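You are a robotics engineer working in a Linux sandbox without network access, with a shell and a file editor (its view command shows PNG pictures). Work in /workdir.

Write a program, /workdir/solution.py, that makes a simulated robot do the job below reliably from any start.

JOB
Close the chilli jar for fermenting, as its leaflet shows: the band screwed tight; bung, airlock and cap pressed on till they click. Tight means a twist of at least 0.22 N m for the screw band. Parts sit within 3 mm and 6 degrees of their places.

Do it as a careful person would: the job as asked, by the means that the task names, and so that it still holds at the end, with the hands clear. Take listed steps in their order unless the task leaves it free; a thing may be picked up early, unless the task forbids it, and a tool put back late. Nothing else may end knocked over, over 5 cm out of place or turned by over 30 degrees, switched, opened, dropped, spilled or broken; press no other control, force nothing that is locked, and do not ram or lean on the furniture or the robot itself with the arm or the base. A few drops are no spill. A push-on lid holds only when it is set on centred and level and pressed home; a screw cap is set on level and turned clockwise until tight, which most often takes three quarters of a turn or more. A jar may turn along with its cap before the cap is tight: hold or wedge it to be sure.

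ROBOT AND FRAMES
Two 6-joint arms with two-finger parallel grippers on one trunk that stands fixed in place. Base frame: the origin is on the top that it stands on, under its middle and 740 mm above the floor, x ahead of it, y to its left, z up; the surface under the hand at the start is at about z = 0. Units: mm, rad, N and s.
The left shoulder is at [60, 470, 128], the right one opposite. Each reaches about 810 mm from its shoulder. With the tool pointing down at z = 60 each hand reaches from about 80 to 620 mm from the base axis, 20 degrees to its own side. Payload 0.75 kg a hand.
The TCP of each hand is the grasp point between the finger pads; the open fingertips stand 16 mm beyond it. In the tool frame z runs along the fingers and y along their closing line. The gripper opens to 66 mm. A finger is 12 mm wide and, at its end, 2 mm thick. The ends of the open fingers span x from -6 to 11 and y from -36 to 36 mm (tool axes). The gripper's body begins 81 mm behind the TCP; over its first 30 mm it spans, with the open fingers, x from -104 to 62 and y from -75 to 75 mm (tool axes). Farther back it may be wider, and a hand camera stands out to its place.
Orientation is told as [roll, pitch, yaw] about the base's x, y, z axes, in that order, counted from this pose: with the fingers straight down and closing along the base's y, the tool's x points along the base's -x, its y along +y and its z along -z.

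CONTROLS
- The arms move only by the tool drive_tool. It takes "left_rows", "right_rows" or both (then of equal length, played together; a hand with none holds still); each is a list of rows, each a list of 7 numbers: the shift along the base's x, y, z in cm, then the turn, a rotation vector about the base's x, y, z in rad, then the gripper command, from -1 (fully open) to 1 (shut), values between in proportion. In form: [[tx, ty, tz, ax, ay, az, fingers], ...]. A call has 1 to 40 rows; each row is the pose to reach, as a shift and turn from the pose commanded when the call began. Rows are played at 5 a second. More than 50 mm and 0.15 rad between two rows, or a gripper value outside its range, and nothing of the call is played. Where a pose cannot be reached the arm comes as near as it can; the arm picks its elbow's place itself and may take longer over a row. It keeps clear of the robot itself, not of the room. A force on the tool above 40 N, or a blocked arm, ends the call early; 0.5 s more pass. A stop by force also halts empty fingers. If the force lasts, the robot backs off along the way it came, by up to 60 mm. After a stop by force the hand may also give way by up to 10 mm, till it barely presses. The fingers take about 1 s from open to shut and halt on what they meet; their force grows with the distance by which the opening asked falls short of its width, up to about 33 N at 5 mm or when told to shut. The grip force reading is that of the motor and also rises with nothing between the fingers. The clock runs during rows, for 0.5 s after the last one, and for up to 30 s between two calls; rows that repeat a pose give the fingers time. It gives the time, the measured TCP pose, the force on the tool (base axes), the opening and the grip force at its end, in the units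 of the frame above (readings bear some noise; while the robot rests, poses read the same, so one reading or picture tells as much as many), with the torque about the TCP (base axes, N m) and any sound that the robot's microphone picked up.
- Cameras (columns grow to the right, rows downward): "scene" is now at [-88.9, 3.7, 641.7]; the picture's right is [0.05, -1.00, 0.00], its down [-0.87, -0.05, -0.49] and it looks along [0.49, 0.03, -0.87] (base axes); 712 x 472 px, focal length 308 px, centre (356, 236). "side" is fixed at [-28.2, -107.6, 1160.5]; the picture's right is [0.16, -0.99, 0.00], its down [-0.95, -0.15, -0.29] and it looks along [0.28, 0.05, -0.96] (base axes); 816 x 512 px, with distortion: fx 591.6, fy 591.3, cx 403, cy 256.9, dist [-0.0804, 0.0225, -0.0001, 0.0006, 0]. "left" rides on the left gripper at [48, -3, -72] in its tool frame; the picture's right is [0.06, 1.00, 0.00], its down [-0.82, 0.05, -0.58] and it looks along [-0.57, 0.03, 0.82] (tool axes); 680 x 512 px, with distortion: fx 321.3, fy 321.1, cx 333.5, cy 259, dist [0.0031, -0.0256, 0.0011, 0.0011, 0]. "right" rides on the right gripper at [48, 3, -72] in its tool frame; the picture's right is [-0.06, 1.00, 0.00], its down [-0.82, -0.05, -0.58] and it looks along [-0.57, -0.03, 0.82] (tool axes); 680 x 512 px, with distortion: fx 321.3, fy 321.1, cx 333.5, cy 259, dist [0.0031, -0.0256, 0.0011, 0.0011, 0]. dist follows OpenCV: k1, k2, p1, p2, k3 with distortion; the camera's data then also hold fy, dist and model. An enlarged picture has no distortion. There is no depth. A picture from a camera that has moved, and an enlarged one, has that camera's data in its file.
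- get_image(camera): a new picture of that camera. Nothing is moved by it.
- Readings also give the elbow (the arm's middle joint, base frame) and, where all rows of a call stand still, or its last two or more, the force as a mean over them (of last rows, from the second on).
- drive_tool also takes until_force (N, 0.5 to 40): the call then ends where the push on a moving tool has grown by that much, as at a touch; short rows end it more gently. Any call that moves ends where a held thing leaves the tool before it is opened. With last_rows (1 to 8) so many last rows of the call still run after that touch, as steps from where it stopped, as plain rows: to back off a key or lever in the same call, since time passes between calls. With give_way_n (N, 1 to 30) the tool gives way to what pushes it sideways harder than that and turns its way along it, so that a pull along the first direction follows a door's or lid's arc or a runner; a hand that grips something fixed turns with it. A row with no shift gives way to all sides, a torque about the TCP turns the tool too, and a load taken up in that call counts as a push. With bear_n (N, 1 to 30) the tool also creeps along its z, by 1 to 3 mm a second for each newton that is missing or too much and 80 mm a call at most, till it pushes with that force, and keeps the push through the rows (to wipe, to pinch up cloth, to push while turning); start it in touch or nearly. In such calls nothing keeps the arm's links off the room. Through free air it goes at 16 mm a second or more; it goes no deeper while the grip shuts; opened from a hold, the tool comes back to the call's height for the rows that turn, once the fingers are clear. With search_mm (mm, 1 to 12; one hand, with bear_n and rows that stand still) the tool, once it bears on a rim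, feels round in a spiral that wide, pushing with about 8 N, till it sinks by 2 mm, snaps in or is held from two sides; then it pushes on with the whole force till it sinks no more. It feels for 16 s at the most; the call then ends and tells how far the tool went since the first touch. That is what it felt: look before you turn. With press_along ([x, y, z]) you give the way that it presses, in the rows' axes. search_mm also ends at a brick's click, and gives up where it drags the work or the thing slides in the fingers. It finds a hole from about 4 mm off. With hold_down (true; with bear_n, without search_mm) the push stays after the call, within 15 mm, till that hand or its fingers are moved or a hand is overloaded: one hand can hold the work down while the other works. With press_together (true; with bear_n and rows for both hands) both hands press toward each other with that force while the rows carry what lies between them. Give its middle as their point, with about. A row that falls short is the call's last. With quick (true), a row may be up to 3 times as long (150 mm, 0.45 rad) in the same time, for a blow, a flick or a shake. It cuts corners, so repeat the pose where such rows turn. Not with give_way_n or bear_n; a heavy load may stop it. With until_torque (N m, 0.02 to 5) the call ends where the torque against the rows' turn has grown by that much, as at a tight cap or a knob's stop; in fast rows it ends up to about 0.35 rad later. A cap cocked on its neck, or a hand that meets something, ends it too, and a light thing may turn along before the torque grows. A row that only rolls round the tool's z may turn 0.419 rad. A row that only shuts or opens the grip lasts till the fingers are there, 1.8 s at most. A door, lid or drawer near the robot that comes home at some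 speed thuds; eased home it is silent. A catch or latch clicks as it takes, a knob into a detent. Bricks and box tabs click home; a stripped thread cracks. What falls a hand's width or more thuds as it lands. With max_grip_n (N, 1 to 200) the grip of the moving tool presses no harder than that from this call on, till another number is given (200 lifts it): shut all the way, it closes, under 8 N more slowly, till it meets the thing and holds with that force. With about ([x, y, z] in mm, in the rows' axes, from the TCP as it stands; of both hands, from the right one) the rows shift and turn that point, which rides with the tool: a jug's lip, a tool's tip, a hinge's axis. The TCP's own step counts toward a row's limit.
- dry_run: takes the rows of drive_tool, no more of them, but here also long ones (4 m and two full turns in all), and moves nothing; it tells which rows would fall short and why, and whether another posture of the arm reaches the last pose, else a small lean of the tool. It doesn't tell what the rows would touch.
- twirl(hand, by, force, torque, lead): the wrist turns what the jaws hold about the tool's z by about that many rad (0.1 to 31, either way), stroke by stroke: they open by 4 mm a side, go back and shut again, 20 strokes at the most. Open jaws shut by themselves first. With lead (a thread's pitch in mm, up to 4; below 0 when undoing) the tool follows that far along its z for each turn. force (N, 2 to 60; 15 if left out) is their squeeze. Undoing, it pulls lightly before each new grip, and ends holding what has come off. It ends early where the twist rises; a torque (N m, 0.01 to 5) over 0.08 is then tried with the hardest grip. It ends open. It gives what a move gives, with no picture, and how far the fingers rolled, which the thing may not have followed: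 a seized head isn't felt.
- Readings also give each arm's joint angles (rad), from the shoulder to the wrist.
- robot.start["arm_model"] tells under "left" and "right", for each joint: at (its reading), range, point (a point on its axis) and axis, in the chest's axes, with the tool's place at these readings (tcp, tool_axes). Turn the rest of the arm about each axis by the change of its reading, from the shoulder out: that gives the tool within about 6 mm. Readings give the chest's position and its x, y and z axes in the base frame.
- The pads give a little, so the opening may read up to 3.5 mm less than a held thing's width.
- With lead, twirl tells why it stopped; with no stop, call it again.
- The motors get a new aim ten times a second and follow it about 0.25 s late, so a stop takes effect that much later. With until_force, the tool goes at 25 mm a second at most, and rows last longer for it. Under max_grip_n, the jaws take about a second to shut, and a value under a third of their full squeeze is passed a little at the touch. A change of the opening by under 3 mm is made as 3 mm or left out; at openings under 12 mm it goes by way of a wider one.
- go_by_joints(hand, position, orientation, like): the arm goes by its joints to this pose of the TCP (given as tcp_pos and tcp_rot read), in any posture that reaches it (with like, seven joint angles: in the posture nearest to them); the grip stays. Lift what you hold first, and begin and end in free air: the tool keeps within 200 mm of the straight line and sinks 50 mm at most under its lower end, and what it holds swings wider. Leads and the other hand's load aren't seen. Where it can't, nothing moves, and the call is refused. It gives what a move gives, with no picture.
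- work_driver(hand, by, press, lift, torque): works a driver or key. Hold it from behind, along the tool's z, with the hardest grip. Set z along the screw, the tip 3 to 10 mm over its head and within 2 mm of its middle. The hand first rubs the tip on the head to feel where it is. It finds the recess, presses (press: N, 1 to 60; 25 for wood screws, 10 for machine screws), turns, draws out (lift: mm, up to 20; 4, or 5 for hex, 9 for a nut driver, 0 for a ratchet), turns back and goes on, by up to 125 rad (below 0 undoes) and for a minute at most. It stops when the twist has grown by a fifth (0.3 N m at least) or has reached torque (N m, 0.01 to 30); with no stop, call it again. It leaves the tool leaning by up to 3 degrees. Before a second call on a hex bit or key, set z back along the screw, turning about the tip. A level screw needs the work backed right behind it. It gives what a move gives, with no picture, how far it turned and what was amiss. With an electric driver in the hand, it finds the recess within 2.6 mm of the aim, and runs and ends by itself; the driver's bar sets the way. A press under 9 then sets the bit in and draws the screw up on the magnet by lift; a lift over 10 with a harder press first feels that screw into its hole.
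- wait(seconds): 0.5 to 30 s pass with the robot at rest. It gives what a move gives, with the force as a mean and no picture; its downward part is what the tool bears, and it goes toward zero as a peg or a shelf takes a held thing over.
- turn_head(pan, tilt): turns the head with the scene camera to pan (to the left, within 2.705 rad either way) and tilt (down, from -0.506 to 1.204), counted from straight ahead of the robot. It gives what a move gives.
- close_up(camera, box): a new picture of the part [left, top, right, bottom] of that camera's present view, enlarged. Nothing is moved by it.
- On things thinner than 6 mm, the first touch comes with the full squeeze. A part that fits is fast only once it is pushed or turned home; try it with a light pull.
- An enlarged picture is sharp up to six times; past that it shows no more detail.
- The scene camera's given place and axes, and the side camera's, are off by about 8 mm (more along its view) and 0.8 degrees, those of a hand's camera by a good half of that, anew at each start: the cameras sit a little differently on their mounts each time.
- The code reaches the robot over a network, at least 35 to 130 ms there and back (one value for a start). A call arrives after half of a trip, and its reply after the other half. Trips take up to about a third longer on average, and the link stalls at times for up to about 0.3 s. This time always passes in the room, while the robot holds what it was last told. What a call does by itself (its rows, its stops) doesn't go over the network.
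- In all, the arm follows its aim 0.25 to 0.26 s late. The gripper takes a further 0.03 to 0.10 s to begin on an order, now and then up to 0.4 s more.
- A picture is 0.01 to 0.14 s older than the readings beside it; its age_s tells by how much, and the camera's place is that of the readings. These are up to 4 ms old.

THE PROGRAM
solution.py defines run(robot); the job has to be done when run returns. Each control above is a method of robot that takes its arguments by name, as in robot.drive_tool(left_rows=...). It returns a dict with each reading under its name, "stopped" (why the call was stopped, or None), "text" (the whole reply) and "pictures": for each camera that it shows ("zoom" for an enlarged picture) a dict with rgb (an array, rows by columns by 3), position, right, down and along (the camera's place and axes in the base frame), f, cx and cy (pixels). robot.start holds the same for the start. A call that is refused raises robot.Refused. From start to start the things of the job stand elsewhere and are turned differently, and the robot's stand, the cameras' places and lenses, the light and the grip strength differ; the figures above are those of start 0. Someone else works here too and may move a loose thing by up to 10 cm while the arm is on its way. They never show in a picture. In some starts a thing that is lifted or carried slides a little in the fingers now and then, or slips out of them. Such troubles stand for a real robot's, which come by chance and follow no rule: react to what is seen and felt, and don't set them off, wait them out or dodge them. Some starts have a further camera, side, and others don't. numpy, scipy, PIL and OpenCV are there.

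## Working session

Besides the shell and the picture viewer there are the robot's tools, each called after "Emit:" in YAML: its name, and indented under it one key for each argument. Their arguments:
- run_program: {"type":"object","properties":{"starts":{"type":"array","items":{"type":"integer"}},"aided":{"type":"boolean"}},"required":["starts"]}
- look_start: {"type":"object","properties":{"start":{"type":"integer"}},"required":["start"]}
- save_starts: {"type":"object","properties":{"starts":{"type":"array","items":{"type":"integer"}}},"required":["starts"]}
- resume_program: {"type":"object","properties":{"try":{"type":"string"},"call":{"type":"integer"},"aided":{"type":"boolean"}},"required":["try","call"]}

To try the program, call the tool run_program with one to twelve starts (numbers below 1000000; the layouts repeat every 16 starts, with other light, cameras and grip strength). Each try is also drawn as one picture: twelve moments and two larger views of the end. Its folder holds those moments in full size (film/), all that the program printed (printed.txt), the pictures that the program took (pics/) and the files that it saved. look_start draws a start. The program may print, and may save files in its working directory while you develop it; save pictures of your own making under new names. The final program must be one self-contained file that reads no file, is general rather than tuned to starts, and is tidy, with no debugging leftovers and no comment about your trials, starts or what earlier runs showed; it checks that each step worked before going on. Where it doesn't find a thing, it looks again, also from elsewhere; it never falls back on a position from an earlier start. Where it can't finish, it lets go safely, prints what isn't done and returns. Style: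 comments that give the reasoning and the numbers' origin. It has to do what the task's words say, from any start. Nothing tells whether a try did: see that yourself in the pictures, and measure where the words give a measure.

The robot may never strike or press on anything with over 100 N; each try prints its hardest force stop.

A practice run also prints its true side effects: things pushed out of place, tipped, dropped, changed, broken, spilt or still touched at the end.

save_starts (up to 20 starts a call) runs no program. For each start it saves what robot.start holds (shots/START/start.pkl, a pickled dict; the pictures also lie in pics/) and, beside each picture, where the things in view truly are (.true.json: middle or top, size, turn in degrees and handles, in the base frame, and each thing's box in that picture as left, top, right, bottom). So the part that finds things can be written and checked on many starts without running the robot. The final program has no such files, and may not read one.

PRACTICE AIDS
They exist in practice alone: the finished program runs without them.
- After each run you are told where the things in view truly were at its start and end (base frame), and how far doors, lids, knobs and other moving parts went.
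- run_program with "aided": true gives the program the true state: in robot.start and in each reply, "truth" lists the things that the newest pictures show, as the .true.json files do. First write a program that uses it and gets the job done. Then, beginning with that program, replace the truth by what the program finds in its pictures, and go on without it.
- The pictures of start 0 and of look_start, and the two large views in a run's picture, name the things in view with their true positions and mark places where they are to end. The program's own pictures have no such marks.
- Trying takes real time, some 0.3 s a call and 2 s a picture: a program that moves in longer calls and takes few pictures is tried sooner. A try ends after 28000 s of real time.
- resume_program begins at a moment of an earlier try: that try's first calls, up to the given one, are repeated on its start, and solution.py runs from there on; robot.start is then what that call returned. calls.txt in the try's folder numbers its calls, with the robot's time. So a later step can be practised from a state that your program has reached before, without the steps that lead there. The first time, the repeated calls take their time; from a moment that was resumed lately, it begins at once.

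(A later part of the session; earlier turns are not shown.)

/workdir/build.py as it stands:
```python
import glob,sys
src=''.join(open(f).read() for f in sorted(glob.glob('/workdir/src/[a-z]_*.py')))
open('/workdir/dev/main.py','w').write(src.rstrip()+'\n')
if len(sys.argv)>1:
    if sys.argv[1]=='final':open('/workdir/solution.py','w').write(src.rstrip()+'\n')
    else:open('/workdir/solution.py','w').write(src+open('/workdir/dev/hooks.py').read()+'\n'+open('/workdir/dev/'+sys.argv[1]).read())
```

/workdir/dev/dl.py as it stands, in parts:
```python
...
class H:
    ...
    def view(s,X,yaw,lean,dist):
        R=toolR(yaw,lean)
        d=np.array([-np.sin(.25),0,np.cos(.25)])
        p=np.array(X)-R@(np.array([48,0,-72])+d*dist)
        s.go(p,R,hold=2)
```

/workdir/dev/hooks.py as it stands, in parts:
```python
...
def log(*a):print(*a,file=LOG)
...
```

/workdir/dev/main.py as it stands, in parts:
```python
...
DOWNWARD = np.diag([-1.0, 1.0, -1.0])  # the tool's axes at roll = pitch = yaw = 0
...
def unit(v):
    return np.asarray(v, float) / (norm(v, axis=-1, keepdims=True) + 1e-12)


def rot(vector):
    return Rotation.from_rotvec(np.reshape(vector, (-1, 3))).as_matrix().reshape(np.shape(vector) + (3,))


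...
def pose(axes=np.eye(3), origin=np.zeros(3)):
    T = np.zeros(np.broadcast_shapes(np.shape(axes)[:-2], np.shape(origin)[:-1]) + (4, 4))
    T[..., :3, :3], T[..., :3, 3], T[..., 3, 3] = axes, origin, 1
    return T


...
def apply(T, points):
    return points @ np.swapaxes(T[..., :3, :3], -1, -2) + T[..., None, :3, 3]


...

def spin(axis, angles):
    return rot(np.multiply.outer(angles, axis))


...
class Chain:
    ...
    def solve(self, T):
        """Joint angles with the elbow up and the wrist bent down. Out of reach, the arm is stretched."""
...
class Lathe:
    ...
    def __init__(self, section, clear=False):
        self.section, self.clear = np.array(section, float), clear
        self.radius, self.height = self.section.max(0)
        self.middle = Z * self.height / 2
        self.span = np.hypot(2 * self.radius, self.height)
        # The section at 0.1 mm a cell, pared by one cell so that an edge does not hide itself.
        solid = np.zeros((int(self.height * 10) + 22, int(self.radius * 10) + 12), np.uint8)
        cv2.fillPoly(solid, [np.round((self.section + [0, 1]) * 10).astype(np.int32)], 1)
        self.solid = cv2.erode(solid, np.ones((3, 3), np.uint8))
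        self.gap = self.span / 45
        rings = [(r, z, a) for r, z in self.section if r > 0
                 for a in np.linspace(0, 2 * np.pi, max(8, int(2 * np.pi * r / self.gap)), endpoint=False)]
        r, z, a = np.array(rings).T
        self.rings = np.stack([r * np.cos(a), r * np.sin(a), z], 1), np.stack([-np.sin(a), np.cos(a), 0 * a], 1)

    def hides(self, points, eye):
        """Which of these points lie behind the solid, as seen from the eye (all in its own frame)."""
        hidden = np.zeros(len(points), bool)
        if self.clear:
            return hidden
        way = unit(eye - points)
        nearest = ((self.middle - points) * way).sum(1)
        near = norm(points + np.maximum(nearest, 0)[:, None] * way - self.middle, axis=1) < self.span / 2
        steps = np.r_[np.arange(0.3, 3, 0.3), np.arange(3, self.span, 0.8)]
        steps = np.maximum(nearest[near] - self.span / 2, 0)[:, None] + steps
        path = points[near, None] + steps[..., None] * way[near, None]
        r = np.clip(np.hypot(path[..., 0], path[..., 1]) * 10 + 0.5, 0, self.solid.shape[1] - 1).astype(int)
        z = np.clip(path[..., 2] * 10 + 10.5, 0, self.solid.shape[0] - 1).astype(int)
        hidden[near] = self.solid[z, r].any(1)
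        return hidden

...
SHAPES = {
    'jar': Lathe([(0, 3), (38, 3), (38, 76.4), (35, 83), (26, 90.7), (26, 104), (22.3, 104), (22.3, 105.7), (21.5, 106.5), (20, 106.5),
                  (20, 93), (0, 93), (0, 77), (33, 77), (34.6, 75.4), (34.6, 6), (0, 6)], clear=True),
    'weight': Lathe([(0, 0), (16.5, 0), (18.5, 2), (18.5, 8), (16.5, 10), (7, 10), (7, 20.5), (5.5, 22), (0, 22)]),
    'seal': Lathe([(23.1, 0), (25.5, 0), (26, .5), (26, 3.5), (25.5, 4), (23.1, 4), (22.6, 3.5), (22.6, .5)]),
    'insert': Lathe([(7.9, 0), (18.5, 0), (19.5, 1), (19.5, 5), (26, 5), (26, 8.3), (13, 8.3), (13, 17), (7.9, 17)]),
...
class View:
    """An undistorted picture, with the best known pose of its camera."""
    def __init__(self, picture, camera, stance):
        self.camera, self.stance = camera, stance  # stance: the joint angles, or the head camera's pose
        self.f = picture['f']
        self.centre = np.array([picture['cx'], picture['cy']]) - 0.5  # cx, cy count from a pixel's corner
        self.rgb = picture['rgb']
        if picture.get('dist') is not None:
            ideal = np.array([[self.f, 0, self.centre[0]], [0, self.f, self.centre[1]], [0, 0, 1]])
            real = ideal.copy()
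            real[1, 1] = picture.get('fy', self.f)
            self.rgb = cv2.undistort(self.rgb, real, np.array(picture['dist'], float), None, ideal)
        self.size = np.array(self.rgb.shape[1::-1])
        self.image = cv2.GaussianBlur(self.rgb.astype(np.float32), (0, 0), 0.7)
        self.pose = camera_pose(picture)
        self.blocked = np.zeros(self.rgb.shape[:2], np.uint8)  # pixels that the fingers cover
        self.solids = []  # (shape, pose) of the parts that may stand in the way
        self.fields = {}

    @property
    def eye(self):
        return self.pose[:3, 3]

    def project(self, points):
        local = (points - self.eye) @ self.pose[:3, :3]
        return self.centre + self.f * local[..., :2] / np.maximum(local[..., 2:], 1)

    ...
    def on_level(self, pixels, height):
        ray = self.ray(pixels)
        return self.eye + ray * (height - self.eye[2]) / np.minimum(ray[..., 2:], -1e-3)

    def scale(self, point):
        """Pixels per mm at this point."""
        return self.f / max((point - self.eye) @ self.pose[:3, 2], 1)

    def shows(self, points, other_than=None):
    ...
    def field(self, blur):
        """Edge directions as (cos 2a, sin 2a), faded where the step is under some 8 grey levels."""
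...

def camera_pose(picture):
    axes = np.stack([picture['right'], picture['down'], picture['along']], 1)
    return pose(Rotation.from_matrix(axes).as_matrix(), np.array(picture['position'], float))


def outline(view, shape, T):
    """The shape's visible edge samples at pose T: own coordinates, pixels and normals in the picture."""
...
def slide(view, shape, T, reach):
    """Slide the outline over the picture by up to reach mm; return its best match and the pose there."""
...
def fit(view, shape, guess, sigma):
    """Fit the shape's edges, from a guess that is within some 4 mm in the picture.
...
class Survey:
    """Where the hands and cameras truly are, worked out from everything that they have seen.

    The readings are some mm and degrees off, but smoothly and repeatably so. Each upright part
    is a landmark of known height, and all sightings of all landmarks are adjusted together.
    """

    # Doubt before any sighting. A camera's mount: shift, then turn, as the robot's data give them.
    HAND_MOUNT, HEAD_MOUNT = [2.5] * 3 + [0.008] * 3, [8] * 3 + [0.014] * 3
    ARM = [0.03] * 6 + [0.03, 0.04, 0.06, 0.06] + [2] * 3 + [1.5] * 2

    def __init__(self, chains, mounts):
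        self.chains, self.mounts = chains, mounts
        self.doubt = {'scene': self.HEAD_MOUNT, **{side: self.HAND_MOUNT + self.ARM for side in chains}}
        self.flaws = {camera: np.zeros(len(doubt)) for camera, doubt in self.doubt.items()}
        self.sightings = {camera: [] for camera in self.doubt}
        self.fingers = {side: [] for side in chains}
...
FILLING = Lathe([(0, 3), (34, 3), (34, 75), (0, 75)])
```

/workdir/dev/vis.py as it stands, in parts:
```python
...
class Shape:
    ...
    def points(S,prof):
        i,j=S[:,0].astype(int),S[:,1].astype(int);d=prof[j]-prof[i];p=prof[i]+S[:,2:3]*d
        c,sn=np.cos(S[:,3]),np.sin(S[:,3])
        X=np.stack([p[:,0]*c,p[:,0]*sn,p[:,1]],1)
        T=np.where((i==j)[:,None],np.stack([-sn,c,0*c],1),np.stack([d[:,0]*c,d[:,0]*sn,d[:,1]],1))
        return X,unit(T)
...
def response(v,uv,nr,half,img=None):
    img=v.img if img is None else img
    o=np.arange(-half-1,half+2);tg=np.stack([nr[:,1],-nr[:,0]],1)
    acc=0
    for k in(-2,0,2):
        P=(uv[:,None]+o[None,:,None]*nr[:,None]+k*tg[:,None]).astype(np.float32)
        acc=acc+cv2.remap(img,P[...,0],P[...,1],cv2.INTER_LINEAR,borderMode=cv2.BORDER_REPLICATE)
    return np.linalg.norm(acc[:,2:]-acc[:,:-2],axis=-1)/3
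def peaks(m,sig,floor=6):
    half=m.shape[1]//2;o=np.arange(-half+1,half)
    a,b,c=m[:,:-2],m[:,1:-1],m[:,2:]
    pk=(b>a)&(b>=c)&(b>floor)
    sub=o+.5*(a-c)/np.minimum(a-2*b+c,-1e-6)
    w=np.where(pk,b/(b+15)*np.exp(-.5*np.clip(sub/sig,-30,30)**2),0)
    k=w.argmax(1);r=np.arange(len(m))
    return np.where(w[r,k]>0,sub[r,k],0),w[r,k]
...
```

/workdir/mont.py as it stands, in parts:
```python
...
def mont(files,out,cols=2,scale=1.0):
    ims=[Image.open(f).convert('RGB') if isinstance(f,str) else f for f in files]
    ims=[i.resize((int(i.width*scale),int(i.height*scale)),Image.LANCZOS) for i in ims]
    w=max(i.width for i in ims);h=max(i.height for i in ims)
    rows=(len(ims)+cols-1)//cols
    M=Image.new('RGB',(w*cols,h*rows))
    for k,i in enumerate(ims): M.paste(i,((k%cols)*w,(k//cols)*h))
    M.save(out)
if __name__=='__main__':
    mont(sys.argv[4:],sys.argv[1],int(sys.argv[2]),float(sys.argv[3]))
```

View /workdir/tmp/a.png

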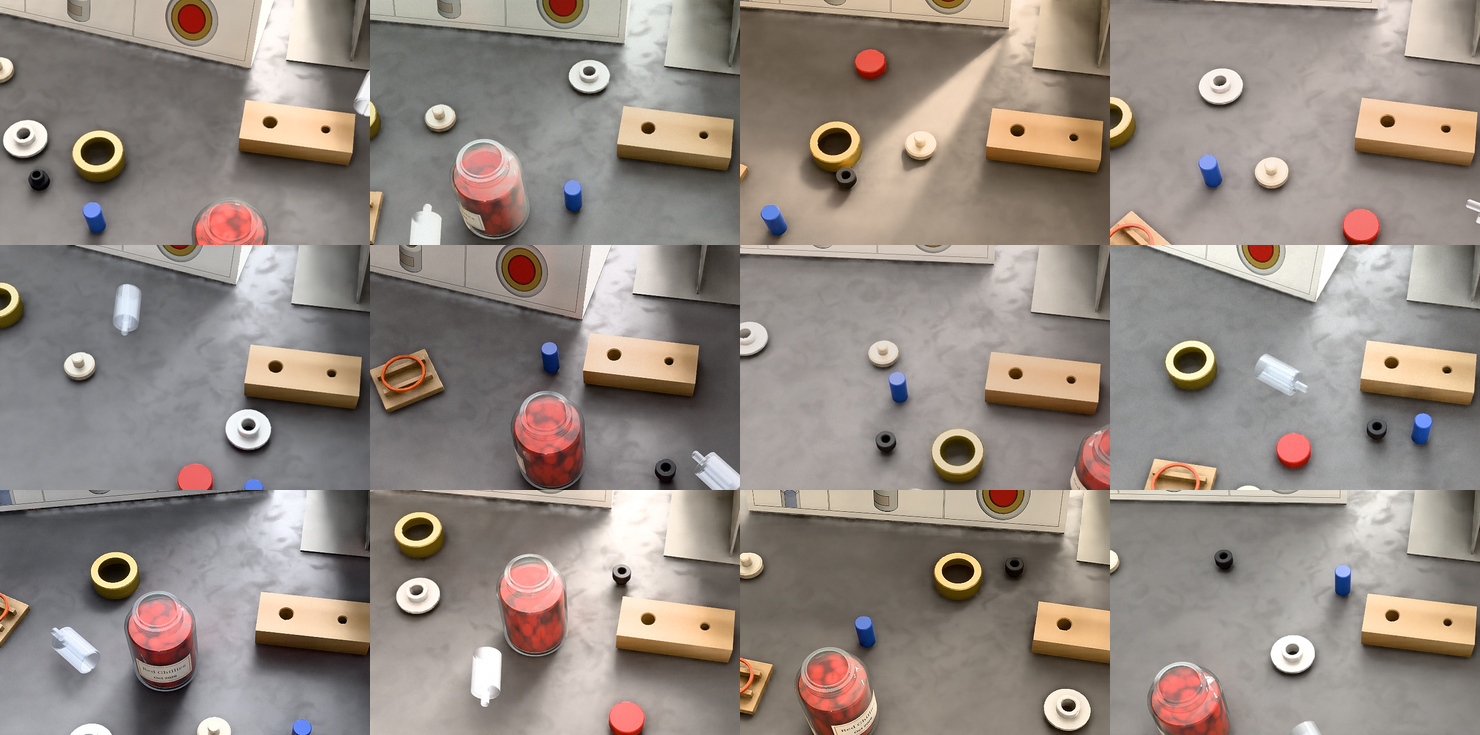

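```bash
cd /workdir; python3 - <<'E'
p='src/d_survey.py';s=open(p).read()
s=s.replace("[2.5] * 3 + [0.008] * 3, [8] * 3 + [0.014] * 3","[2.5, 2.5, 4.5] + [0.008] * 3, [7, 7, 12] + [0.014] * 3")
open(p,'w').write(s)
p='src/a_geom.py';s=open(p).read()
s=s.replace('''def spin(axis, angles):''','''def laid(axis, origin):
    """A pose with its z along this level or sloping axis, and its y level."""
    across = unit(np.cross(Z, axis))
    return pose(np.c_[np.cross(across, axis), across, axis], origin)


def spin(axis, angles):''')
open(p,'w').write(s)
p='src/b_shapes.py';s=open(p).read()
s=s.replace('''    def hides(self, points, eye):''','''        # Points spread through the solid: from any side they show in the part's own colour.
        z, r = np.nonzero(cv2.erode(solid, np.ones((19, 19), np.uint8), borderValue=1))
        rng = np.random.default_rng(0)
        some, a = rng.choice(len(r), 150, p=(r + 1) / (r + 1).sum()), rng.uniform(0, 2 * np.pi, 150)
        self.inside = np.stack([r[some] * np.cos(a), r[some] * np.sin(a), z[some] - 10], 1) / 10

    def hides(self, points, eye):''').replace("np.cos(a), 0 * a], 1)\n\n        # Points","np.cos(a), 0 * a], 1)\n        # Points")
open(p,'w').write(s)
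p='src/c_vision.py';s=open(p).read()
s=s.replace("        self.fields = {}\n","        self.fields, self.tints = {}, {}\n")
s=s.replace('''

def camera_pose(picture):''','''
    def tint(self, colour):
        """How well each pixel has this colour (0 .. 1), judged against the grey mat around it."""
        if not self.tints:
            free = self.blocked == 0
            image = self.image + 4
            dull = np.ptp(image, axis=2) / image.max(2)
            grey = np.median(image[free & (dull <= np.median(dull[free]))], axis=0)
            hue, saturation, value = cv2.split(cv2.cvtColor(image / grey, cv2.COLOR_RGB2HSV))
            # The mat's own brightness varies with sun and shade: take its median over 130 mm.
            shrink = min(31 / (130 * self.scale(self.on_level(self.size / 2, 0))), 1)
            small = cv2.resize(np.where(free, value, 1), None, fx=shrink, fy=shrink, interpolation=cv2.INTER_AREA)
            mat = cv2.medianBlur(np.clip(small * 80, 1, 255).astype(np.uint8), 31)
            light = value / cv2.resize(mat.astype(np.float32) / 80, value.shape[::-1])
            for name, (middle, width, least) in HUES.items():
                off = np.abs((hue - middle + 180) % 360 - 180)
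                self.tints[name] = ramp(off, width + 5, width - 3) * ramp(saturation, least - 0.08, least + 0.08)
            self.tints['white'] = ramp(light, 1.05, 1.3) * ramp(saturation, 0.4, 0.28)
            self.tints['black'] = ramp(light, 0.85, 0.6) * ramp(saturation, 0.5, 0.35)
            self.tints['mat'] = ramp(np.abs(np.log(light)), 0.5, 0.3) * ramp(saturation, 0.35, 0.25)
        return self.tints[colour]

    def tint_at(self, colour, points):
        column, row = np.clip(np.round(self.project(points)), 0, self.size - 1).astype(int).T
        return self.tint(colour)[row, column]


# Hue and its half width in degrees, and the least saturation, as measured on the parts.
HUES = {'red': (0, 12, 0.33), 'orange': (17, 10, 0.5), 'wood': (33, 10, 0.27), 'yellow': (51, 9, 0.25),
        'blue': (225, 20, 0.35)}


def ramp(value, zero, one):
    return np.clip((value - zero) / (one - zero), 0, 1)


def camera_pose(picture):''')
open(p,'w').write(s)
p='src/c_vision.py';s=open(p).read()
s=s.rstrip()+'''


# ---------------------------------------------------------------- finding a part anywhere

def blobs(view, shape, colour, area, count):
    """The places in the area (x0, y0, x1, y1) where a part-sized patch of the colour stands out most."""
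    cell = 2.0
    grid = np.stack(np.meshgrid(np.arange(area[0], area[2], cell), np.arange(area[1], area[3], cell),
                                [max(shape.height * 0.4, 10)], indexing='ij'), -1)[:, :, 0]
    pixels = view.project(grid).astype(np.float32)
    plan = cv2.remap(view.tint(colour) * (view.blocked == 0), pixels[..., 0], pixels[..., 1], cv2.INTER_LINEAR)
    n = int(0.9 * shape.radius / cell)
    disc = cv2.getStructuringElement(cv2.MORPH_ELLIPSE, (2 * n + 1, 2 * n + 1)).astype(np.float32)
    if shape.inside[:, :2].std() * np.sqrt(2) > 0.8 * shape.radius:
        disc = cv2.circle(disc, (n, n), int(0.6 * n), 0, -1)  # a ring
    score = cv2.filter2D(plan, -1, disc / disc.sum()) - 0.6 * cv2.GaussianBlur(plan, (0, 0), 2 * n)
    for _ in range(count):
        i, j = np.unravel_index(score.argmax(), score.shape)
        if score[i, j] > 0.04:
            yield grid[i, j]
        score[norm(grid - grid[i, j], axis=-1) < shape.radius + 4] = 0


def resting_poses(shape, spot, ways):
    """The shape about this spot on the table: standing, upside down, or lying in any direction."""
    poses = []
    if 'up' in ways:
        poses.append(pose(origin=spot * [1, 1, 0]))
    if 'down' in ways:
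        poses.append(pose(DOWNWARD, spot * [1, 1, 0] + Z * shape.height))
    if 'side' in ways:
        poses += [laid(axis, spot * [1, 1, 0] + Z * shape.radius - axis * shape.height / 2)
                  for axis in spin(Z, np.arange(24) * np.pi / 12)[..., 0]]
    return poses


def likeness(view, shape, colour, T):
    """How well the picture bears out the part at this pose: its edges' directions, and its colour."""
    _, pixels, normals = outline(view, shape, T)
    inside = apply(T, shape.inside)
    inside = inside[view.shows(inside, shape)]
    if len(pixels) < 20 or len(inside) < 15:
        return 0.0
    column, row = np.round(pixels).astype(int).T
    cos2, sin2 = view.field(1.5)[:, row, column]
    a, b = normals.T
    edges = np.mean(cos2 * (a * a - b * b) + sin2 * 2 * a * b)
    return edges * min(1.0, 0.2 + 1.3 * view.tint_at(colour, inside).mean())


def search(view, shape, colour, area, ways, count=4):
    """All plausible finds of the part in this view, as (likeness, Fit)."""
    finds = []
    for spot in blobs(view, shape, colour, area, count):
        tried = [slide(view, shape, T, 0.35 * shape.span) for T in resting_poses(shape, spot, ways)]
        tried.sort(key=lambda each: -each[0])
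        for match, T in tried[:3]:
            if match > 0.2 and match > 0.75 * tried[0][0]:
                lying = abs(T[2, 2]) < 0.5
                found = fit(view, shape, T, [8, 8, 8, 0.15 if lying else 0.02, 0.02])
                if found.share > 0.45:
                    finds.append((likeness(view, shape, colour, found.pose), found))
    return finds


'''
open(p,'w').write(s)
E
python3 build.py; cat > dev/off.py <<'E'
import sys;sys.path.insert(0,'/workdir/dev');sys.path.insert(0,'/workdir')
from main import *
import main,glob,json,pickle,re,time,os
from PIL import Image
from mont import mont
np.set_printoptions(precision=2,suppress=True,linewidth=220)
LONG={'jar':'chilli jar','weight':'stoneware weight','seal':'rubber seal','insert':'lid insert','band':'screw band','bung':'rubber bung','airlock':'airlock','float':'airlock float','cap':'airlock cap'}
def truth(s):return {x['name']:x for x in json.load(open(f'/workdir/shots/{s%16}/pics/000_scene.true.json'))['things']}
def load(run,n):
    f=glob.glob(f'{run}/pics/{n:03d}_*.png')[0];p=json.load(open(f[:-4]+'.json'));p['rgb']=np.array(Image.open(f).convert('RGB'))
    d=pickle.load(open(f'{run}/v/{n:03d}.pkl','rb'));v=View(p,d['camera'],d['stance']);v.pose=d['pose'];v.n=n;v.d=d
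    v.blocked=np.unpackbits(d['blocked'])[:v.blocked.size].reshape(v.blocked.shape).copy()
    v.solids=[(SHAPES.get(k,FILLING),T) for k,T in d['solids']];return v
def numbers(run):return [int(os.path.basename(f)[:3]) for f in sorted(glob.glob(run+'/v/*.pkl'))][1:]
def draw(v,items,crop=None):
    im=v.rgb.copy()
    for sh,T in items:
        for p in outline(v,sh,T)[1][::2]:cv2.circle(im,tuple(np.round(p*8).astype(int)),5,(0,255,0),-1,cv2.LINE_AA,3)
    return Image.fromarray(im)
E
cat > dev/d1.py <<'E'
from off import *
COL=dict(jar='red',weight='white',seal='orange',insert='white',band='yellow',bung='black',airlock='white',float='blue',cap='red')
for run in sorted(glob.glob('/workdir/runs/009*')):
    s=int(run.split('start')[1]);T=truth(s);t0=time.time()
    vs=[v for v in(load(run,n) for n in numbers(run)[:16]) if v.camera=='scene' and v.f>500];out=[]
    for nm,sh in SHAPES.items():
        ways={'airlock':('side',),'bung':('up','down')}.get(nm,('up',));good=[0];bad=[(0,0)];t=T[LONG[nm]];det=''
        for v in vs:
            for l,f in search(v,sh,COL[nm],(-20,-330,520,580),ways):
                m=apply(f.pose,sh.middle[None])[0];m=v.on_level(v.project(m),t['centre'][2]);a=f.pose[:3,2]
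                ok=norm(m[:2]-t['centre'][:2])<32
                if t['tilt']==90:ok&=a@[np.cos(np.radians(t['yaw'])),np.sin(np.radians(t['yaw'])),0]<-.95
                else:ok&=a[2]*np.cos(np.radians(t['tilt']))>.9
                good.append(l) if ok else bad.append((l,tuple(m[:2].round().astype(int).tolist())))
        g,b=max(good),max(bad);out.append(f'{nm[:3]} {g:.2f}/{b[0]:.2f}'+(f'{b[1]}' if g<b[0]+.1 else ''))
    print(s,len(vs),f'{time.time()-t0:.0f}s',*out)
E
cd dev; python3 d1.py
```

```text
Traceback (most recent call last):
  File "/workdir/dev/d1.py", line 5, in <module>
    vs=[v for v in(load(run,n) for n in numbers(run)[:16]) if v.camera=='scene' and v.f>500];out=[]
                  ^^^^^^^^^^^^^^^^^^^^^^^^^^^^^^^^^^^^^^^^
  File "/workdir/dev/d1.py", line 5, in <genexpr>
    vs=[v for v in(load(run,n) for n in numbers(run)[:16]) if v.camera=='scene' and v.f>500];out=[]
                   ~~~~^^^^^^^
  File "/workdir/dev/off.py", line 10, in load
    f=glob.glob(f'{run}/pics/{n:03d}_*.png')[0];p=json.load(open(f[:-4]+'.json'));p['rgb']=np.array(Image.open(f).convert('RGB'))
      ~~~~~~~~~~~~~~~~~~~~~~~~~~~~~~~~~~~~~~^^^
IndexError: list index out of range
```

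```bash
cd /workdir; ls runs/009_start33/pics | grep png | tr '\n' ' '; head -12 runs/009_start33/calls.txt | cut -c1-120
```

```text
000_left.png 000_right.png 000_scene.png 000_side.png 002_scene.png 003_zoom.png 004_zoom.png 005_zoom.png 006_zoom.png 007_zoom.png 008_zoom.png 014_left.png 018_left.png 020_left.png 024_left.png 026_zoom.png 030_left.png 031_zoom.png 034_left.png 035_zoom.png 039_left.png 040_zoom.png 044_zoom.png 050_zoom.png 1 1.4 s turn_head
2 1.5 s get_image
3 1.6 s close_up
4 1.8 s close_up
5 1.9 s close_up
6 2.1 s close_up
7 2.2 s close_up
8 2.3 s close_up
9 3.4 s drive_tool
10 8.2 s drive_tool
11 9.7 s drive_tool
12 11.1 s drive_tool
```

```bash
cd /workdir/dev; python3 - <<'E'
s=open('off.py').read()
s=s.replace("f=glob.glob(f'{run}/pics/{n:03d}_*.png')[0];","f=[g for g in sorted(glob.glob(f'{run}/pics/*.png')) if '/000_' not in g][numbers(run).index(n)];")
s=s.replace("sorted(glob.glob(run+'/v/*.pkl'))][1:]","sorted(glob.glob(run+'/v/*.pkl')) if '/000.' not in f]")
open('off.py','w').write(s)
E
wc -l ../runs/009_start33/calls.txt; python3 d1.py
```

```text
42 ../runs/009_start33/calls.txt
33 6 9s jar 0.55/0.00 wei 0.84/0.64 sea 0.87/0.15 ins 0.81/0.44 ban 0.93/0.36 bun 0.65/0.49 air 0.51/0.49(-7, 14) flo 0.92/0.56 cap 0.94/0.41
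34 6 9s jar 0.44/0.14 wei 0.89/0.39 sea 0.86/0.17 ins 0.83/0.36 ban 0.92/0.00 bun 0.83/0.68 air 0.42/0.46(-6, -2) flo 0.89/0.38 cap 0.94/0.53
35 6 9s jar 0.59/0.15 wei 0.68/0.42 sea 0.75/0.24 ins 0.75/0.41 ban 0.91/0.06 bun 0.26/0.41(259, 204) air 0.43/0.53(2, -2) flo 0.87/0.00 cap 0.94/0.58
36 6 9s jar 0.60/0.38 wei 0.76/0.46 sea 0.50/0.21 ins 0.80/0.42 ban 0.90/0.00 bun 0.81/0.61 air 0.56/0.45 flo 0.90/0.15 cap 0.93/0.43
37 6 8s jar 0.56/0.25 wei 0.84/0.35 sea 0.85/0.16 ins 0.77/0.44 ban 0.92/0.00 bun 0.80/0.58 air 0.51/0.44(1, 0) flo 0.90/0.55 cap 0.94/0.34
38 6 9s jar 0.52/0.21 wei 0.73/0.53 sea 0.90/0.17 ins 0.79/0.45 ban 0.92/0.28 bun 0.77/0.61 air 0.45/0.46(7, -5) flo 0.90/0.59 cap 0.94/0.54
39 6 9s jar 0.56/0.13 wei 0.78/0.41 sea 0.66/0.14 ins 0.80/0.31 ban 0.54/0.00 bun 0.81/0.61 air 0.34/0.48(-7, 6) flo 0.88/0.27 cap 0.92/0.45
40 6 8s jar 0.57/0.17 wei 0.77/0.36 sea 0.86/0.13 ins 0.72/0.35 ban 0.76/0.00 bun 0.76/0.71(293, 23) air 0.42/0.43(8, -2) flo 0.93/0.65 cap 0.94/0.51
41 6 8s jar 0.53/0.19 wei 0.66/0.43 sea 0.87/0.13 ins 0.69/0.38 ban 0.92/0.00 bun 0.47/0.33 air 0.47/0.42(-6, -15) flo 0.88/0.59 cap 0.94/0.52
42 6 9s jar 0.37/0.29(188, 30) wei 0.71/0.47 sea 0.67/0.31 ins 0.83/0.44 ban 0.92/0.00 bun 0.00/0.40(-30, 28) air 0.45/0.49(-6, 1) flo 0.90/0.00 cap 0.92/0.54
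43 6 9s jar 0.61/0.13 wei 0.82/0.47 sea 0.87/0.36 ins 0.84/0.57 ban 0.92/0.07 bun 0.66/0.54 air 0.42/0.47(2, 0) flo 0.92/0.56 cap 0.93/0.48
44 6 9s jar 0.51/0.28 wei 0.80/0.38 sea 0.85/0.24 ins 0.77/0.37 ban 0.93/0.00 bun 0.80/0.60 air 0.45/0.42(-4, -4) flo 0.86/0.58 cap 0.95/0.37
```

```bash
cd /workdir/dev; cat > d2.py <<'E'
from off import *
ims={'jar':[],'airlock':[],'insert':[],'bung':[]}
for run in sorted(glob.glob('/workdir/runs/009*')):
    for n in numbers(run)[7:]:
        d=pickle.load(open(f'{run}/v/{n:03d}.pkl','rb'))
        if not d['fits']:continue
        v=load(run,n)
        if v.f>400 and d['fits'][0][0] in ims:ims[d['fits'][0][0]].append(Image.fromarray(v.rgb))
print({k:len(x) for k,x in ims.items()})
mont(ims['jar'][1:9:2]+ims['airlock'][:4]+ims['insert'][:2]+ims['bung'][:2],'../tmp/a.png',4,.66)
E
python3 d2.py
```

```text
{'jar': 22, 'airlock': 9, 'insert': 9, 'bung': 6}
```

View /workdir/tmp/a.png

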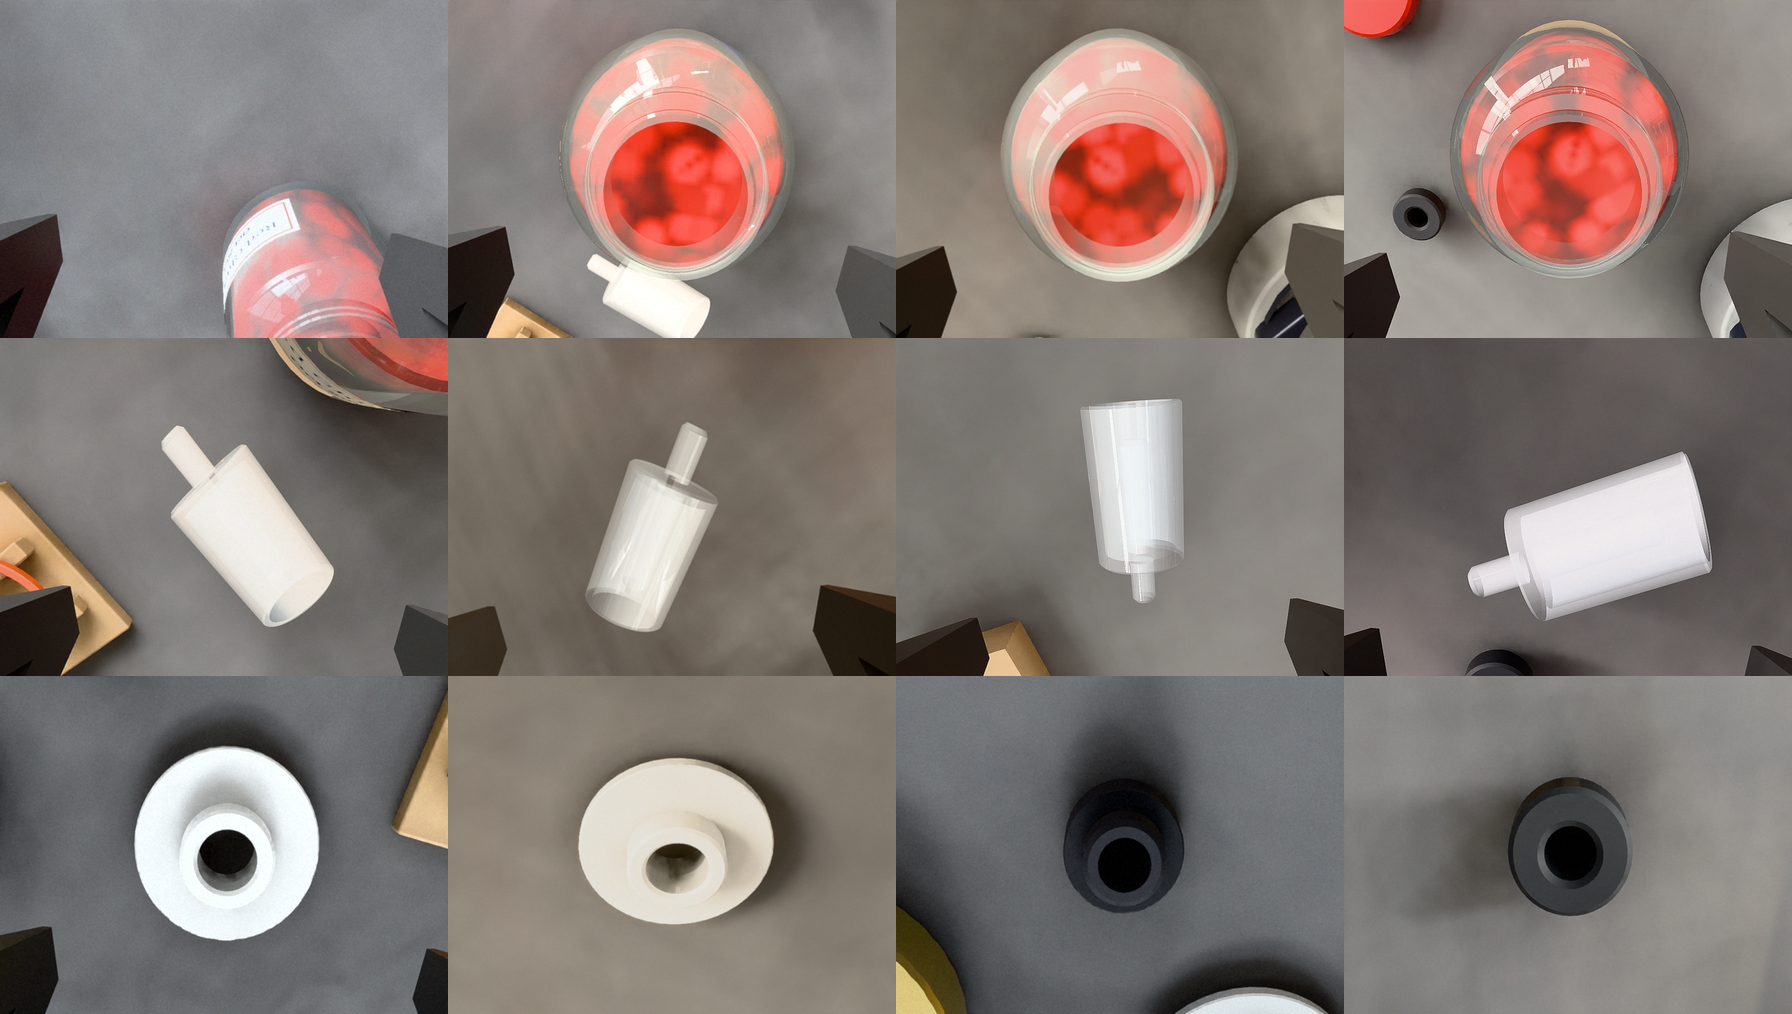

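```bash
cd /workdir/dev; cat > d3.py <<'E'
from off import *
# gather (view, pose) per part from run 009 and 005
D={k:[] for k in SHAPES}
for run in sorted(glob.glob('/workdir/runs/009*')):
    ns=numbers(run)[7:];fi=[i for i,n in enumerate(ns) if any(k=='fingers' for k,_ in pickle.load(open(f'{run}/v/{n:03d}.pkl','rb'))['fits'])][0]
    for i,n in enumerate(ns):
        d=pickle.load(open(f'{run}/v/{n:03d}.pkl','rb'))
        for k,f in d['fits']:
            if k in D and f[1]>.3 and f[3]>.6 and not('33' in run[-2:] and k=='bung'):D[k].append((run,n,f[0],i>fi))
pickle.dump(D,open('../tmp/D.pkl','wb'));print({k:len(v) for k,v in D.items()})
def evidence(k,rs,zs,zoom):
    acc=np.zeros((len(zs),len(rs)));cnt=acc*0+1e-9
    for run,n,T,late in D[k]:
        v=load(run,n)
        if v.scale(T[:3,3]+Z*zs.mean())<zoom:continue
        gx=cv2.Sobel(v.image,-1,1,0)/4;gy=cv2.Sobel(v.image,-1,0,1)/4;m=(gx*gx+gy*gy).sum(-1)+100
        A=(gx*gx-gy*gy).sum(-1)/m;B=2*(gx*gy).sum(-1)/m
        for a in np.arange(60)*np.pi/30:
            u=np.array([np.cos(a),np.sin(a),0]);P=rs[None,:,None]*u+zs[:,None,None]*Z
            p=v.project(apply(T,P.reshape(-1,3))).reshape(len(zs),-1,2);t=unit(v.project(apply(T,P.reshape(-1,3)+.01*np.cross(Z,u))).reshape(len(zs),-1,2)-p);p=p.astype(np.float32)
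            g=lambda I:cv2.remap(I,p[...,0],p[...,1],cv2.INTER_LINEAR)
            ok=g(1-v.blocked.astype(np.float32));acc+=-ok*(g(A)*(t[...,0]**2-t[...,1]**2)+g(B)*2*t[...,0]*t[...,1]);cnt+=ok
    e=acc/cnt;im=cv2.applyColorMap(np.clip(e/e.max()*255,0,255).astype(np.uint8),cv2.COLORMAP_TURBO)[::-1,:,::-1].copy()
    from scipy.ndimage import maximum_filter
    pk=np.argwhere((e==maximum_filter(e,(15,7)))&(e>.5*e.max()))
    print(k,[(round(float(rs[j]),1),round(float(zs[i]),1),round(float(e[i,j]),2)) for i,j in pk])
    pr=SHAPES[k].section;cv2.polylines(im,[np.c_[(pr[:,0]-rs[0])/(rs[1]-rs[0]),len(zs)-1-(pr[:,1]-zs[0])/(zs[1]-zs[0])].astype(np.int32)],True,(255,255,255),1)
    return Image.fromarray(im)
ims=[evidence('jar',np.arange(15,42,.1),np.arange(66,112,.1),2),evidence('insert',np.arange(4,31,.1),np.arange(-3,22,.1),2),evidence('bung',np.arange(2,15,.05),np.arange(-1,22,.05),3)]
mont(ims,'../tmp/a.png',3,1.6)
E
python3 d3.py
```

```text
{'jar': 48, 'weight': 33, 'seal': 36, 'insert': 45, 'band': 32, 'bung': 30, 'airlock': 9, 'float': 41, 'cap': 27}
jar [(38.4, 66.5, 0.43), (38.1, 68.2, 0.43), (38.7, 70.7, 0.42), (38.1, 71.2, 0.42), (38.1, 74.9, 0.39), (34.7, 78.6, 0.63), (37.9, 80.5, 0.46), (33.3, 81.6, 0.56), (24.2, 81.8, 0.33), (35.4, 85.4, 0.41), (25.1, 86.1, 0.32), (28.3, 86.4, 0.36), (33.9, 88.1, 0.38), (26.0, 91.2, 0.55), (19.9, 91.4, 0.47), (26.3, 93.7, 0.56), (26.2, 94.6, 0.56), (25.4, 96.8, 0.57), (26.5, 97.3, 0.54), (25.6, 101.7, 0.52), (26.0, 103.9, 0.55), (22.3, 104.0, 0.56), (21.1, 104.2, 0.48), (22.5, 105.0, 0.55), (20.0, 106.6, 0.6), (21.6, 106.7, 0.52), (23.1, 109.0, 0.43), (22.2, 110.6, 0.42)]
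insert [(6.2, 7.8, 0.49), (26.0, 8.3, 0.9), (7.3, 12.4, 0.67), (8.1, 16.7, 0.89), (8.5, 19.8, 0.59)]
bung [(11.5, 8.4, 0.49), (4.8, 16.8, 0.9), (11.5, 17.0, 0.86), (6.0, 18.1, 0.78), (10.5, 18.1, 0.8), (10.6, 19.3, 0.62), (5.6, 19.8, 0.45)]
```

View /workdir/tmp/a.png

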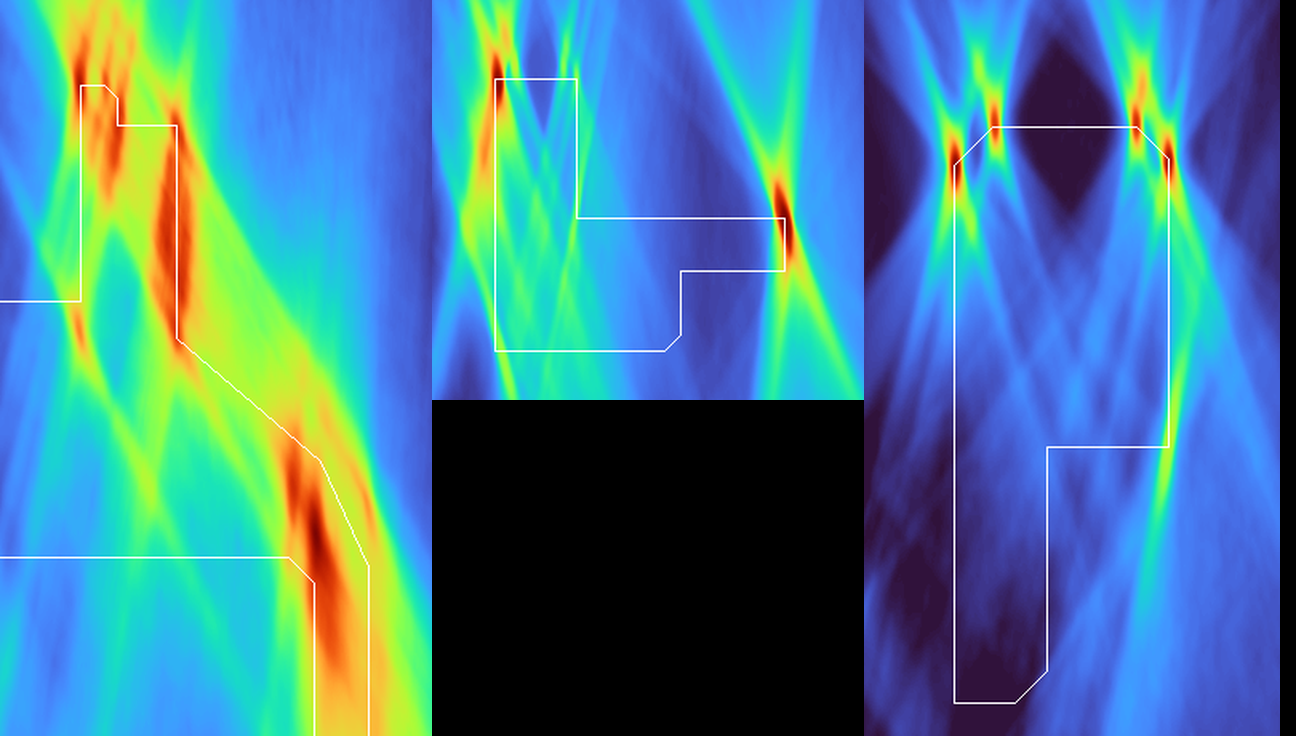

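```bash
cd /workdir/dev; cat > d4.py <<'E'
from off import *
import vis
D=pickle.load(open('../tmp/D.pkl','rb'))
def refine(k,fn,par,fixed='',clear=False,level=0,maxn=30,sigs=(2.5,2.5,2,2,1.5,1.5,1.2,1,1)):
    items=[(load(r,n),T.copy(),late) for r,n,T,late in D[k]];items.sort(key=lambda x:-x[0].scale(x[1][:3,3]));items=items[:maxn]
    par=dict(par);free=[a for a in par if a not in fixed.split()];N=len(items);lying=k=='airlock'
    for v,_,_ in items:v.img=v.image;v.solids=[(s,T) for s,T in v.solids if s is not SHAPES[k] and not(k=='jar' and s is FILLING)]
    for sig in sigs:
        sh=vis.Shape(fn(**par),clear);A=np.zeros((5*N+len(free),)*2);b=np.zeros(len(A));ring=np.zeros((len(sh.prof),2));rz=[]
        for i,(v,T,late) in enumerate(items):
            S=sh.edges(apply(inv(T),v.eye[None])[0],sh.size/45);X_,Tn=vis.Shape.points(S,sh.prof);ok=v.shows(apply(T,X_));S,X_,Tn=S[ok],X_[ok],Tn[ok]
            uv,nr=vis.normals(v,apply(T,X_),Tn@T[:3,:3].T);s=sig*max(1,v.scale(T[:3,3])/4);e,w=vis.peaks(vis.response(v,uv,nr,int(3*s)+2),s)
            dn=lambda P:((v.project(apply(T,P))-uv)*nr).sum(1);J=np.zeros((len(S),len(A)))
            for m in range(3):J[:,5*i+m]=dn(X_+np.eye(3)[m]*.01)/.01
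            for m in range(2):J[:,5*i+3+m]=dn(X_+1e-4*np.cross(np.eye(3)[m],X_))/1e-4
            for m,nm in enumerate(free):
                q=dict(par);q[nm]+=.01;J[:,5*N+m]=dn(vis.Shape.points(S,np.array(fn(**q),float))[0])/.01
            A+=J.T@(J*w[:,None])*.2;b+=J.T@(w*e)*.2
            for j in range(len(ring)):m=(S[:,0]==j)&(S[:,1]==j);ring[j]+=w[m].sum(),m.sum()
            sz=(1 if late else 2.5);rows=[(np.r_[T[2,:3],0,0]/sz,(level-T[2,3])/sz)];rz.append(T[2,3]-level)
            if lying:rows.append((np.r_[0,0,0,-T[2,1],T[2,0]]/.007,-T[2,2]/.007))
            else:rows+=[(np.r_[0,0,0,1,0]/.008,-T[2,1]/.008),(np.r_[0,0,0,0,1]/.008,T[2,0]/.008)]
            for r,y in rows:A[5*i:5*i+5,5*i:5*i+5]+=np.outer(r,r);b[5*i:5*i+5]+=r*y
        A[5*N:,5*N:]+=np.eye(len(free))*2;d=np.linalg.solve(A,b)
        for i,(v,T,_) in enumerate(items):T[:]=T@pose(rot(np.r_[d[5*i+3:5*i+5],0]),d[5*i:5*i+3])
        for m,nm in enumerate(free):par[nm]+=d[5*N+m]
    sd=np.sqrt(np.diag(inv(A)))[5*N:]
    print(k,' '.join(f'{a}={par[a]:.2f}({s:.2f})' for a,s in zip(free,sd)),'dz',np.mean(rz).round(2),np.std(rz).round(2));print('    ',[(round(r,1),round(z,1),round(float(a/(c+1e-9)),2)) for (r,z),(a,c) in zip(sh.prof.tolist(),ring) if c>20])
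if __name__=='__main__':
    refine('band',lambda R,h,c,ri,t,rw:[(rw,0),(R,0),(R,h-c),(R-c,h),(ri,h),(ri,h-t),(rw,h-t)],dict(R=30.2,h=20,c=1.2,ri=20.25,t=3,rw=28))
    refine('weight',lambda R,h1,c,cb,rk,h,ck:[(0,0),(R-cb,0),(R,cb),(R,h1-c),(R-c,h1),(rk,h1),(rk,h-ck),(rk-ck,h),(0,h)],dict(R=18.5,h1=10,c=2,cb=2,rk=7,h=22,ck=1.5),'h')
    cap=lambda R,h,c:[(0,0),(R,0),(R,h-c),(R-c,h),(0,h)]
    refine('cap',cap,dict(R=19.5,h=12.8,c=1.2));refine('float',cap,dict(R=10,h=36,c=1))
    refine('seal',lambda R,h,c,ri,ci:[(ri+ci,0),(R-c,0),(R,c),(R,h-c),(R-c,h),(ri+ci,h),(ri,h-ci),(ri,ci)],dict(R=26,h=4,c=.5,ri=22.6,ci=.5),level=16)
    refine('insert',lambda R,rs,hs,hd,rb,h,rh,c,ch:[(rh,0),(rs-1,0),(rs,1),(rs,hs),(R,hs),(R,hd),(rb,hd),(rb,h-c),(rb-c,h),(rh+ch,h),(rh,h-ch)],dict(R=26,rs=19.5,hs=5,hd=8,rb=13,h=17,rh=8,c=.8,ch=1),'rs h')
    refine('bung',lambda R,h,c,rs,hs,rh,ch:[(rh,0),(rs-1,0),(rs,1),(rs,hs),(R,hs),(R,h-c),(R-c,h),(rh+ch,h),(rh,h-ch)],dict(R=11.5,h=18,c=1,rs=7.7,hs=8,rh=4.8,ch=1.2),'h')
    refine('airlock',lambda R,ri,hs,h,c,ct,rs,cs:[(0,0),(rs-cs,0),(rs,cs),(rs,hs),(R-c,hs),(R,hs+c),(R,h-ct),(R-ct,h),(ri,h),(ri,20),(0,20)],dict(R=16,ri=13,hs=16,h=66,c=.5,ct=.5,rs=4.5,cs=1.5),level=16)
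    refine('jar',lambda R,z1,r2,z2,rn,z3,z4,rl,c,ri,zi,zf,rf,cf:[(0,3),(R,3),(R,z1),(r2,z2),(rn,z3),(rn,z4),(rl,z4),(rl,106.5-c),(rl-c,106.5),(ri,106.5),(ri,zi),(0,zi),(0,zf),(rf-cf,zf),(rf,zf-cf),(rf,6),(0,6)],dict(R=38,z1=79,r2=35.3,z2=85,rn=26,z3=91,z4=104,rl=22.4,c=.8,ri=20,zi=91.4,zf=80.5,rf=34.7,cf=1.6),clear=True,maxn=40)
E
python3 d4.py
```

```text
band R=28.97(0.06) h=20.22(0.08) c=0.04(0.04) ri=19.57(0.05) t=-0.07(0.07) rw=28.95(0.06) dz 0.24 2.06
     [(28.9, 0.0, 0.39), (29.0, 0.0, 0.39), (29.0, 20.2, 0.66), (28.9, 20.2, 0.66), (19.6, 20.2, 0.68), (19.6, 20.3, 0.69), (28.9, 20.3, 0.66)]
weight R=18.48(0.05) h1=9.25(0.12) c=-0.05(0.04) cb=3.80(0.16) rk=6.43(0.06) ck=-0.36(0.09) dz 0.15 1.55
     [(14.7, 0.0, 0.55), (18.5, 3.8, 0.54), (18.5, 9.3, 0.77), (18.5, 9.2, 0.78), (6.4, 9.2, 0.34), (6.4, 22.3, 0.43), (6.8, 22.0, 0.44)]
cap R=19.38(0.05) h=11.56(0.12) c=-0.02(0.04) dz -0.23 0.76
     [(19.4, 0.0, 0.68), (19.4, 11.6, 0.72), (19.4, 11.6, 0.73)]
float R=9.79(0.03) h=35.09(0.16) c=-0.02(0.05) dz -0.18 1.28
     [(9.8, 0.0, 0.68), (9.8, 35.1, 0.66), (9.8, 35.1, 0.66)]
seal R=26.17(0.04) h=2.69(0.05) c=0.01(0.02) ri=22.81(0.03) ci=-0.00(0.01) dz -0.31 1.75
     [(22.8, 0.0, 0.63), (26.2, 0.0, 0.55), (26.2, 0.0, 0.55), (26.2, 2.7, 0.58), (26.2, 2.7, 0.58), (22.8, 2.7, 0.64), (22.8, 2.7, 0.64), (22.8, -0.0, 0.63)]
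insert R=26.05(0.04) hs=6.50(0.14) hd=7.81(0.08) rb=12.92(0.03) rh=8.04(0.02) c=0.54(0.04) ch=-0.02(0.03) dz -0.08 0.8
     [(8.0, 0.0, 0.59), (26.1, 6.5, 0.81), (26.1, 7.8, 0.81), (12.9, 7.8, 0.41), (12.9, 16.5, 0.31), (12.4, 17.0, 0.26), (8.0, 17.0, 0.78), (8.0, 17.0, 0.77)]
bung R=11.46(0.02) c=0.99(0.02) rs=7.68(0.09) hs=8.04(0.11) rh=4.82(0.02) ch=1.19(0.03) dz -0.08 0.94
     [(4.8, 0.0, 0.04), (6.7, 0.0, 0.78), (7.7, 1.0, 0.73), (11.5, 8.0, 0.66), (11.5, 17.0, 0.64), (10.5, 18.0, 0.57), (6.0, 18.0, 0.51), (4.8, 16.8, 0.63)]
airlock R=15.98(0.04) ri=12.95(0.43) hs=16.08(0.09) h=66.06(0.16) c=1.00(0.05) ct=0.39(0.07) rs=4.48(0.04) cs=1.59(0.10) dz 0.01 0.93
     [(2.9, 0.0, 0.69), (4.5, 1.6, 0.51), (4.5, 16.1, 0.56), (15.0, 16.1, 0.61), (16.0, 17.1, 0.5), (16.0, 65.7, 0.56), (15.6, 66.1, 0.68), (13.0, 66.1, 0.62)]
jar R=37.94(0.04) z1=80.03(0.08) r2=35.32(0.05) z2=85.42(0.08) rn=25.96(0.03) z3=90.93(0.08) z4=103.96(0.06) rl=22.39(0.03) c=0.83(0.02) ri=19.91(0.03) zi=90.95(0.09) zf=80.11(0.07) rf=34.69(0.04) cf=1.52(0.02) dz 0.28 1.84
     [(37.9, 3.0, 0.27), (37.9, 80.0, 0.36), (35.3, 85.4, 0.28), (26.0, 91.0, 0.42), (26.0, 104.0, 0.45), (22.4, 104.0, 0.41), (22.4, 105.7, 0.38), (21.6, 106.5, 0.43), (19.9, 106.5, 0.52), (19.9, 91.0, 0.38), (33.2, 80.2, 0.35), (34.7, 78.6, 0.41), (34.7, 6.0, 0.22)]
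```

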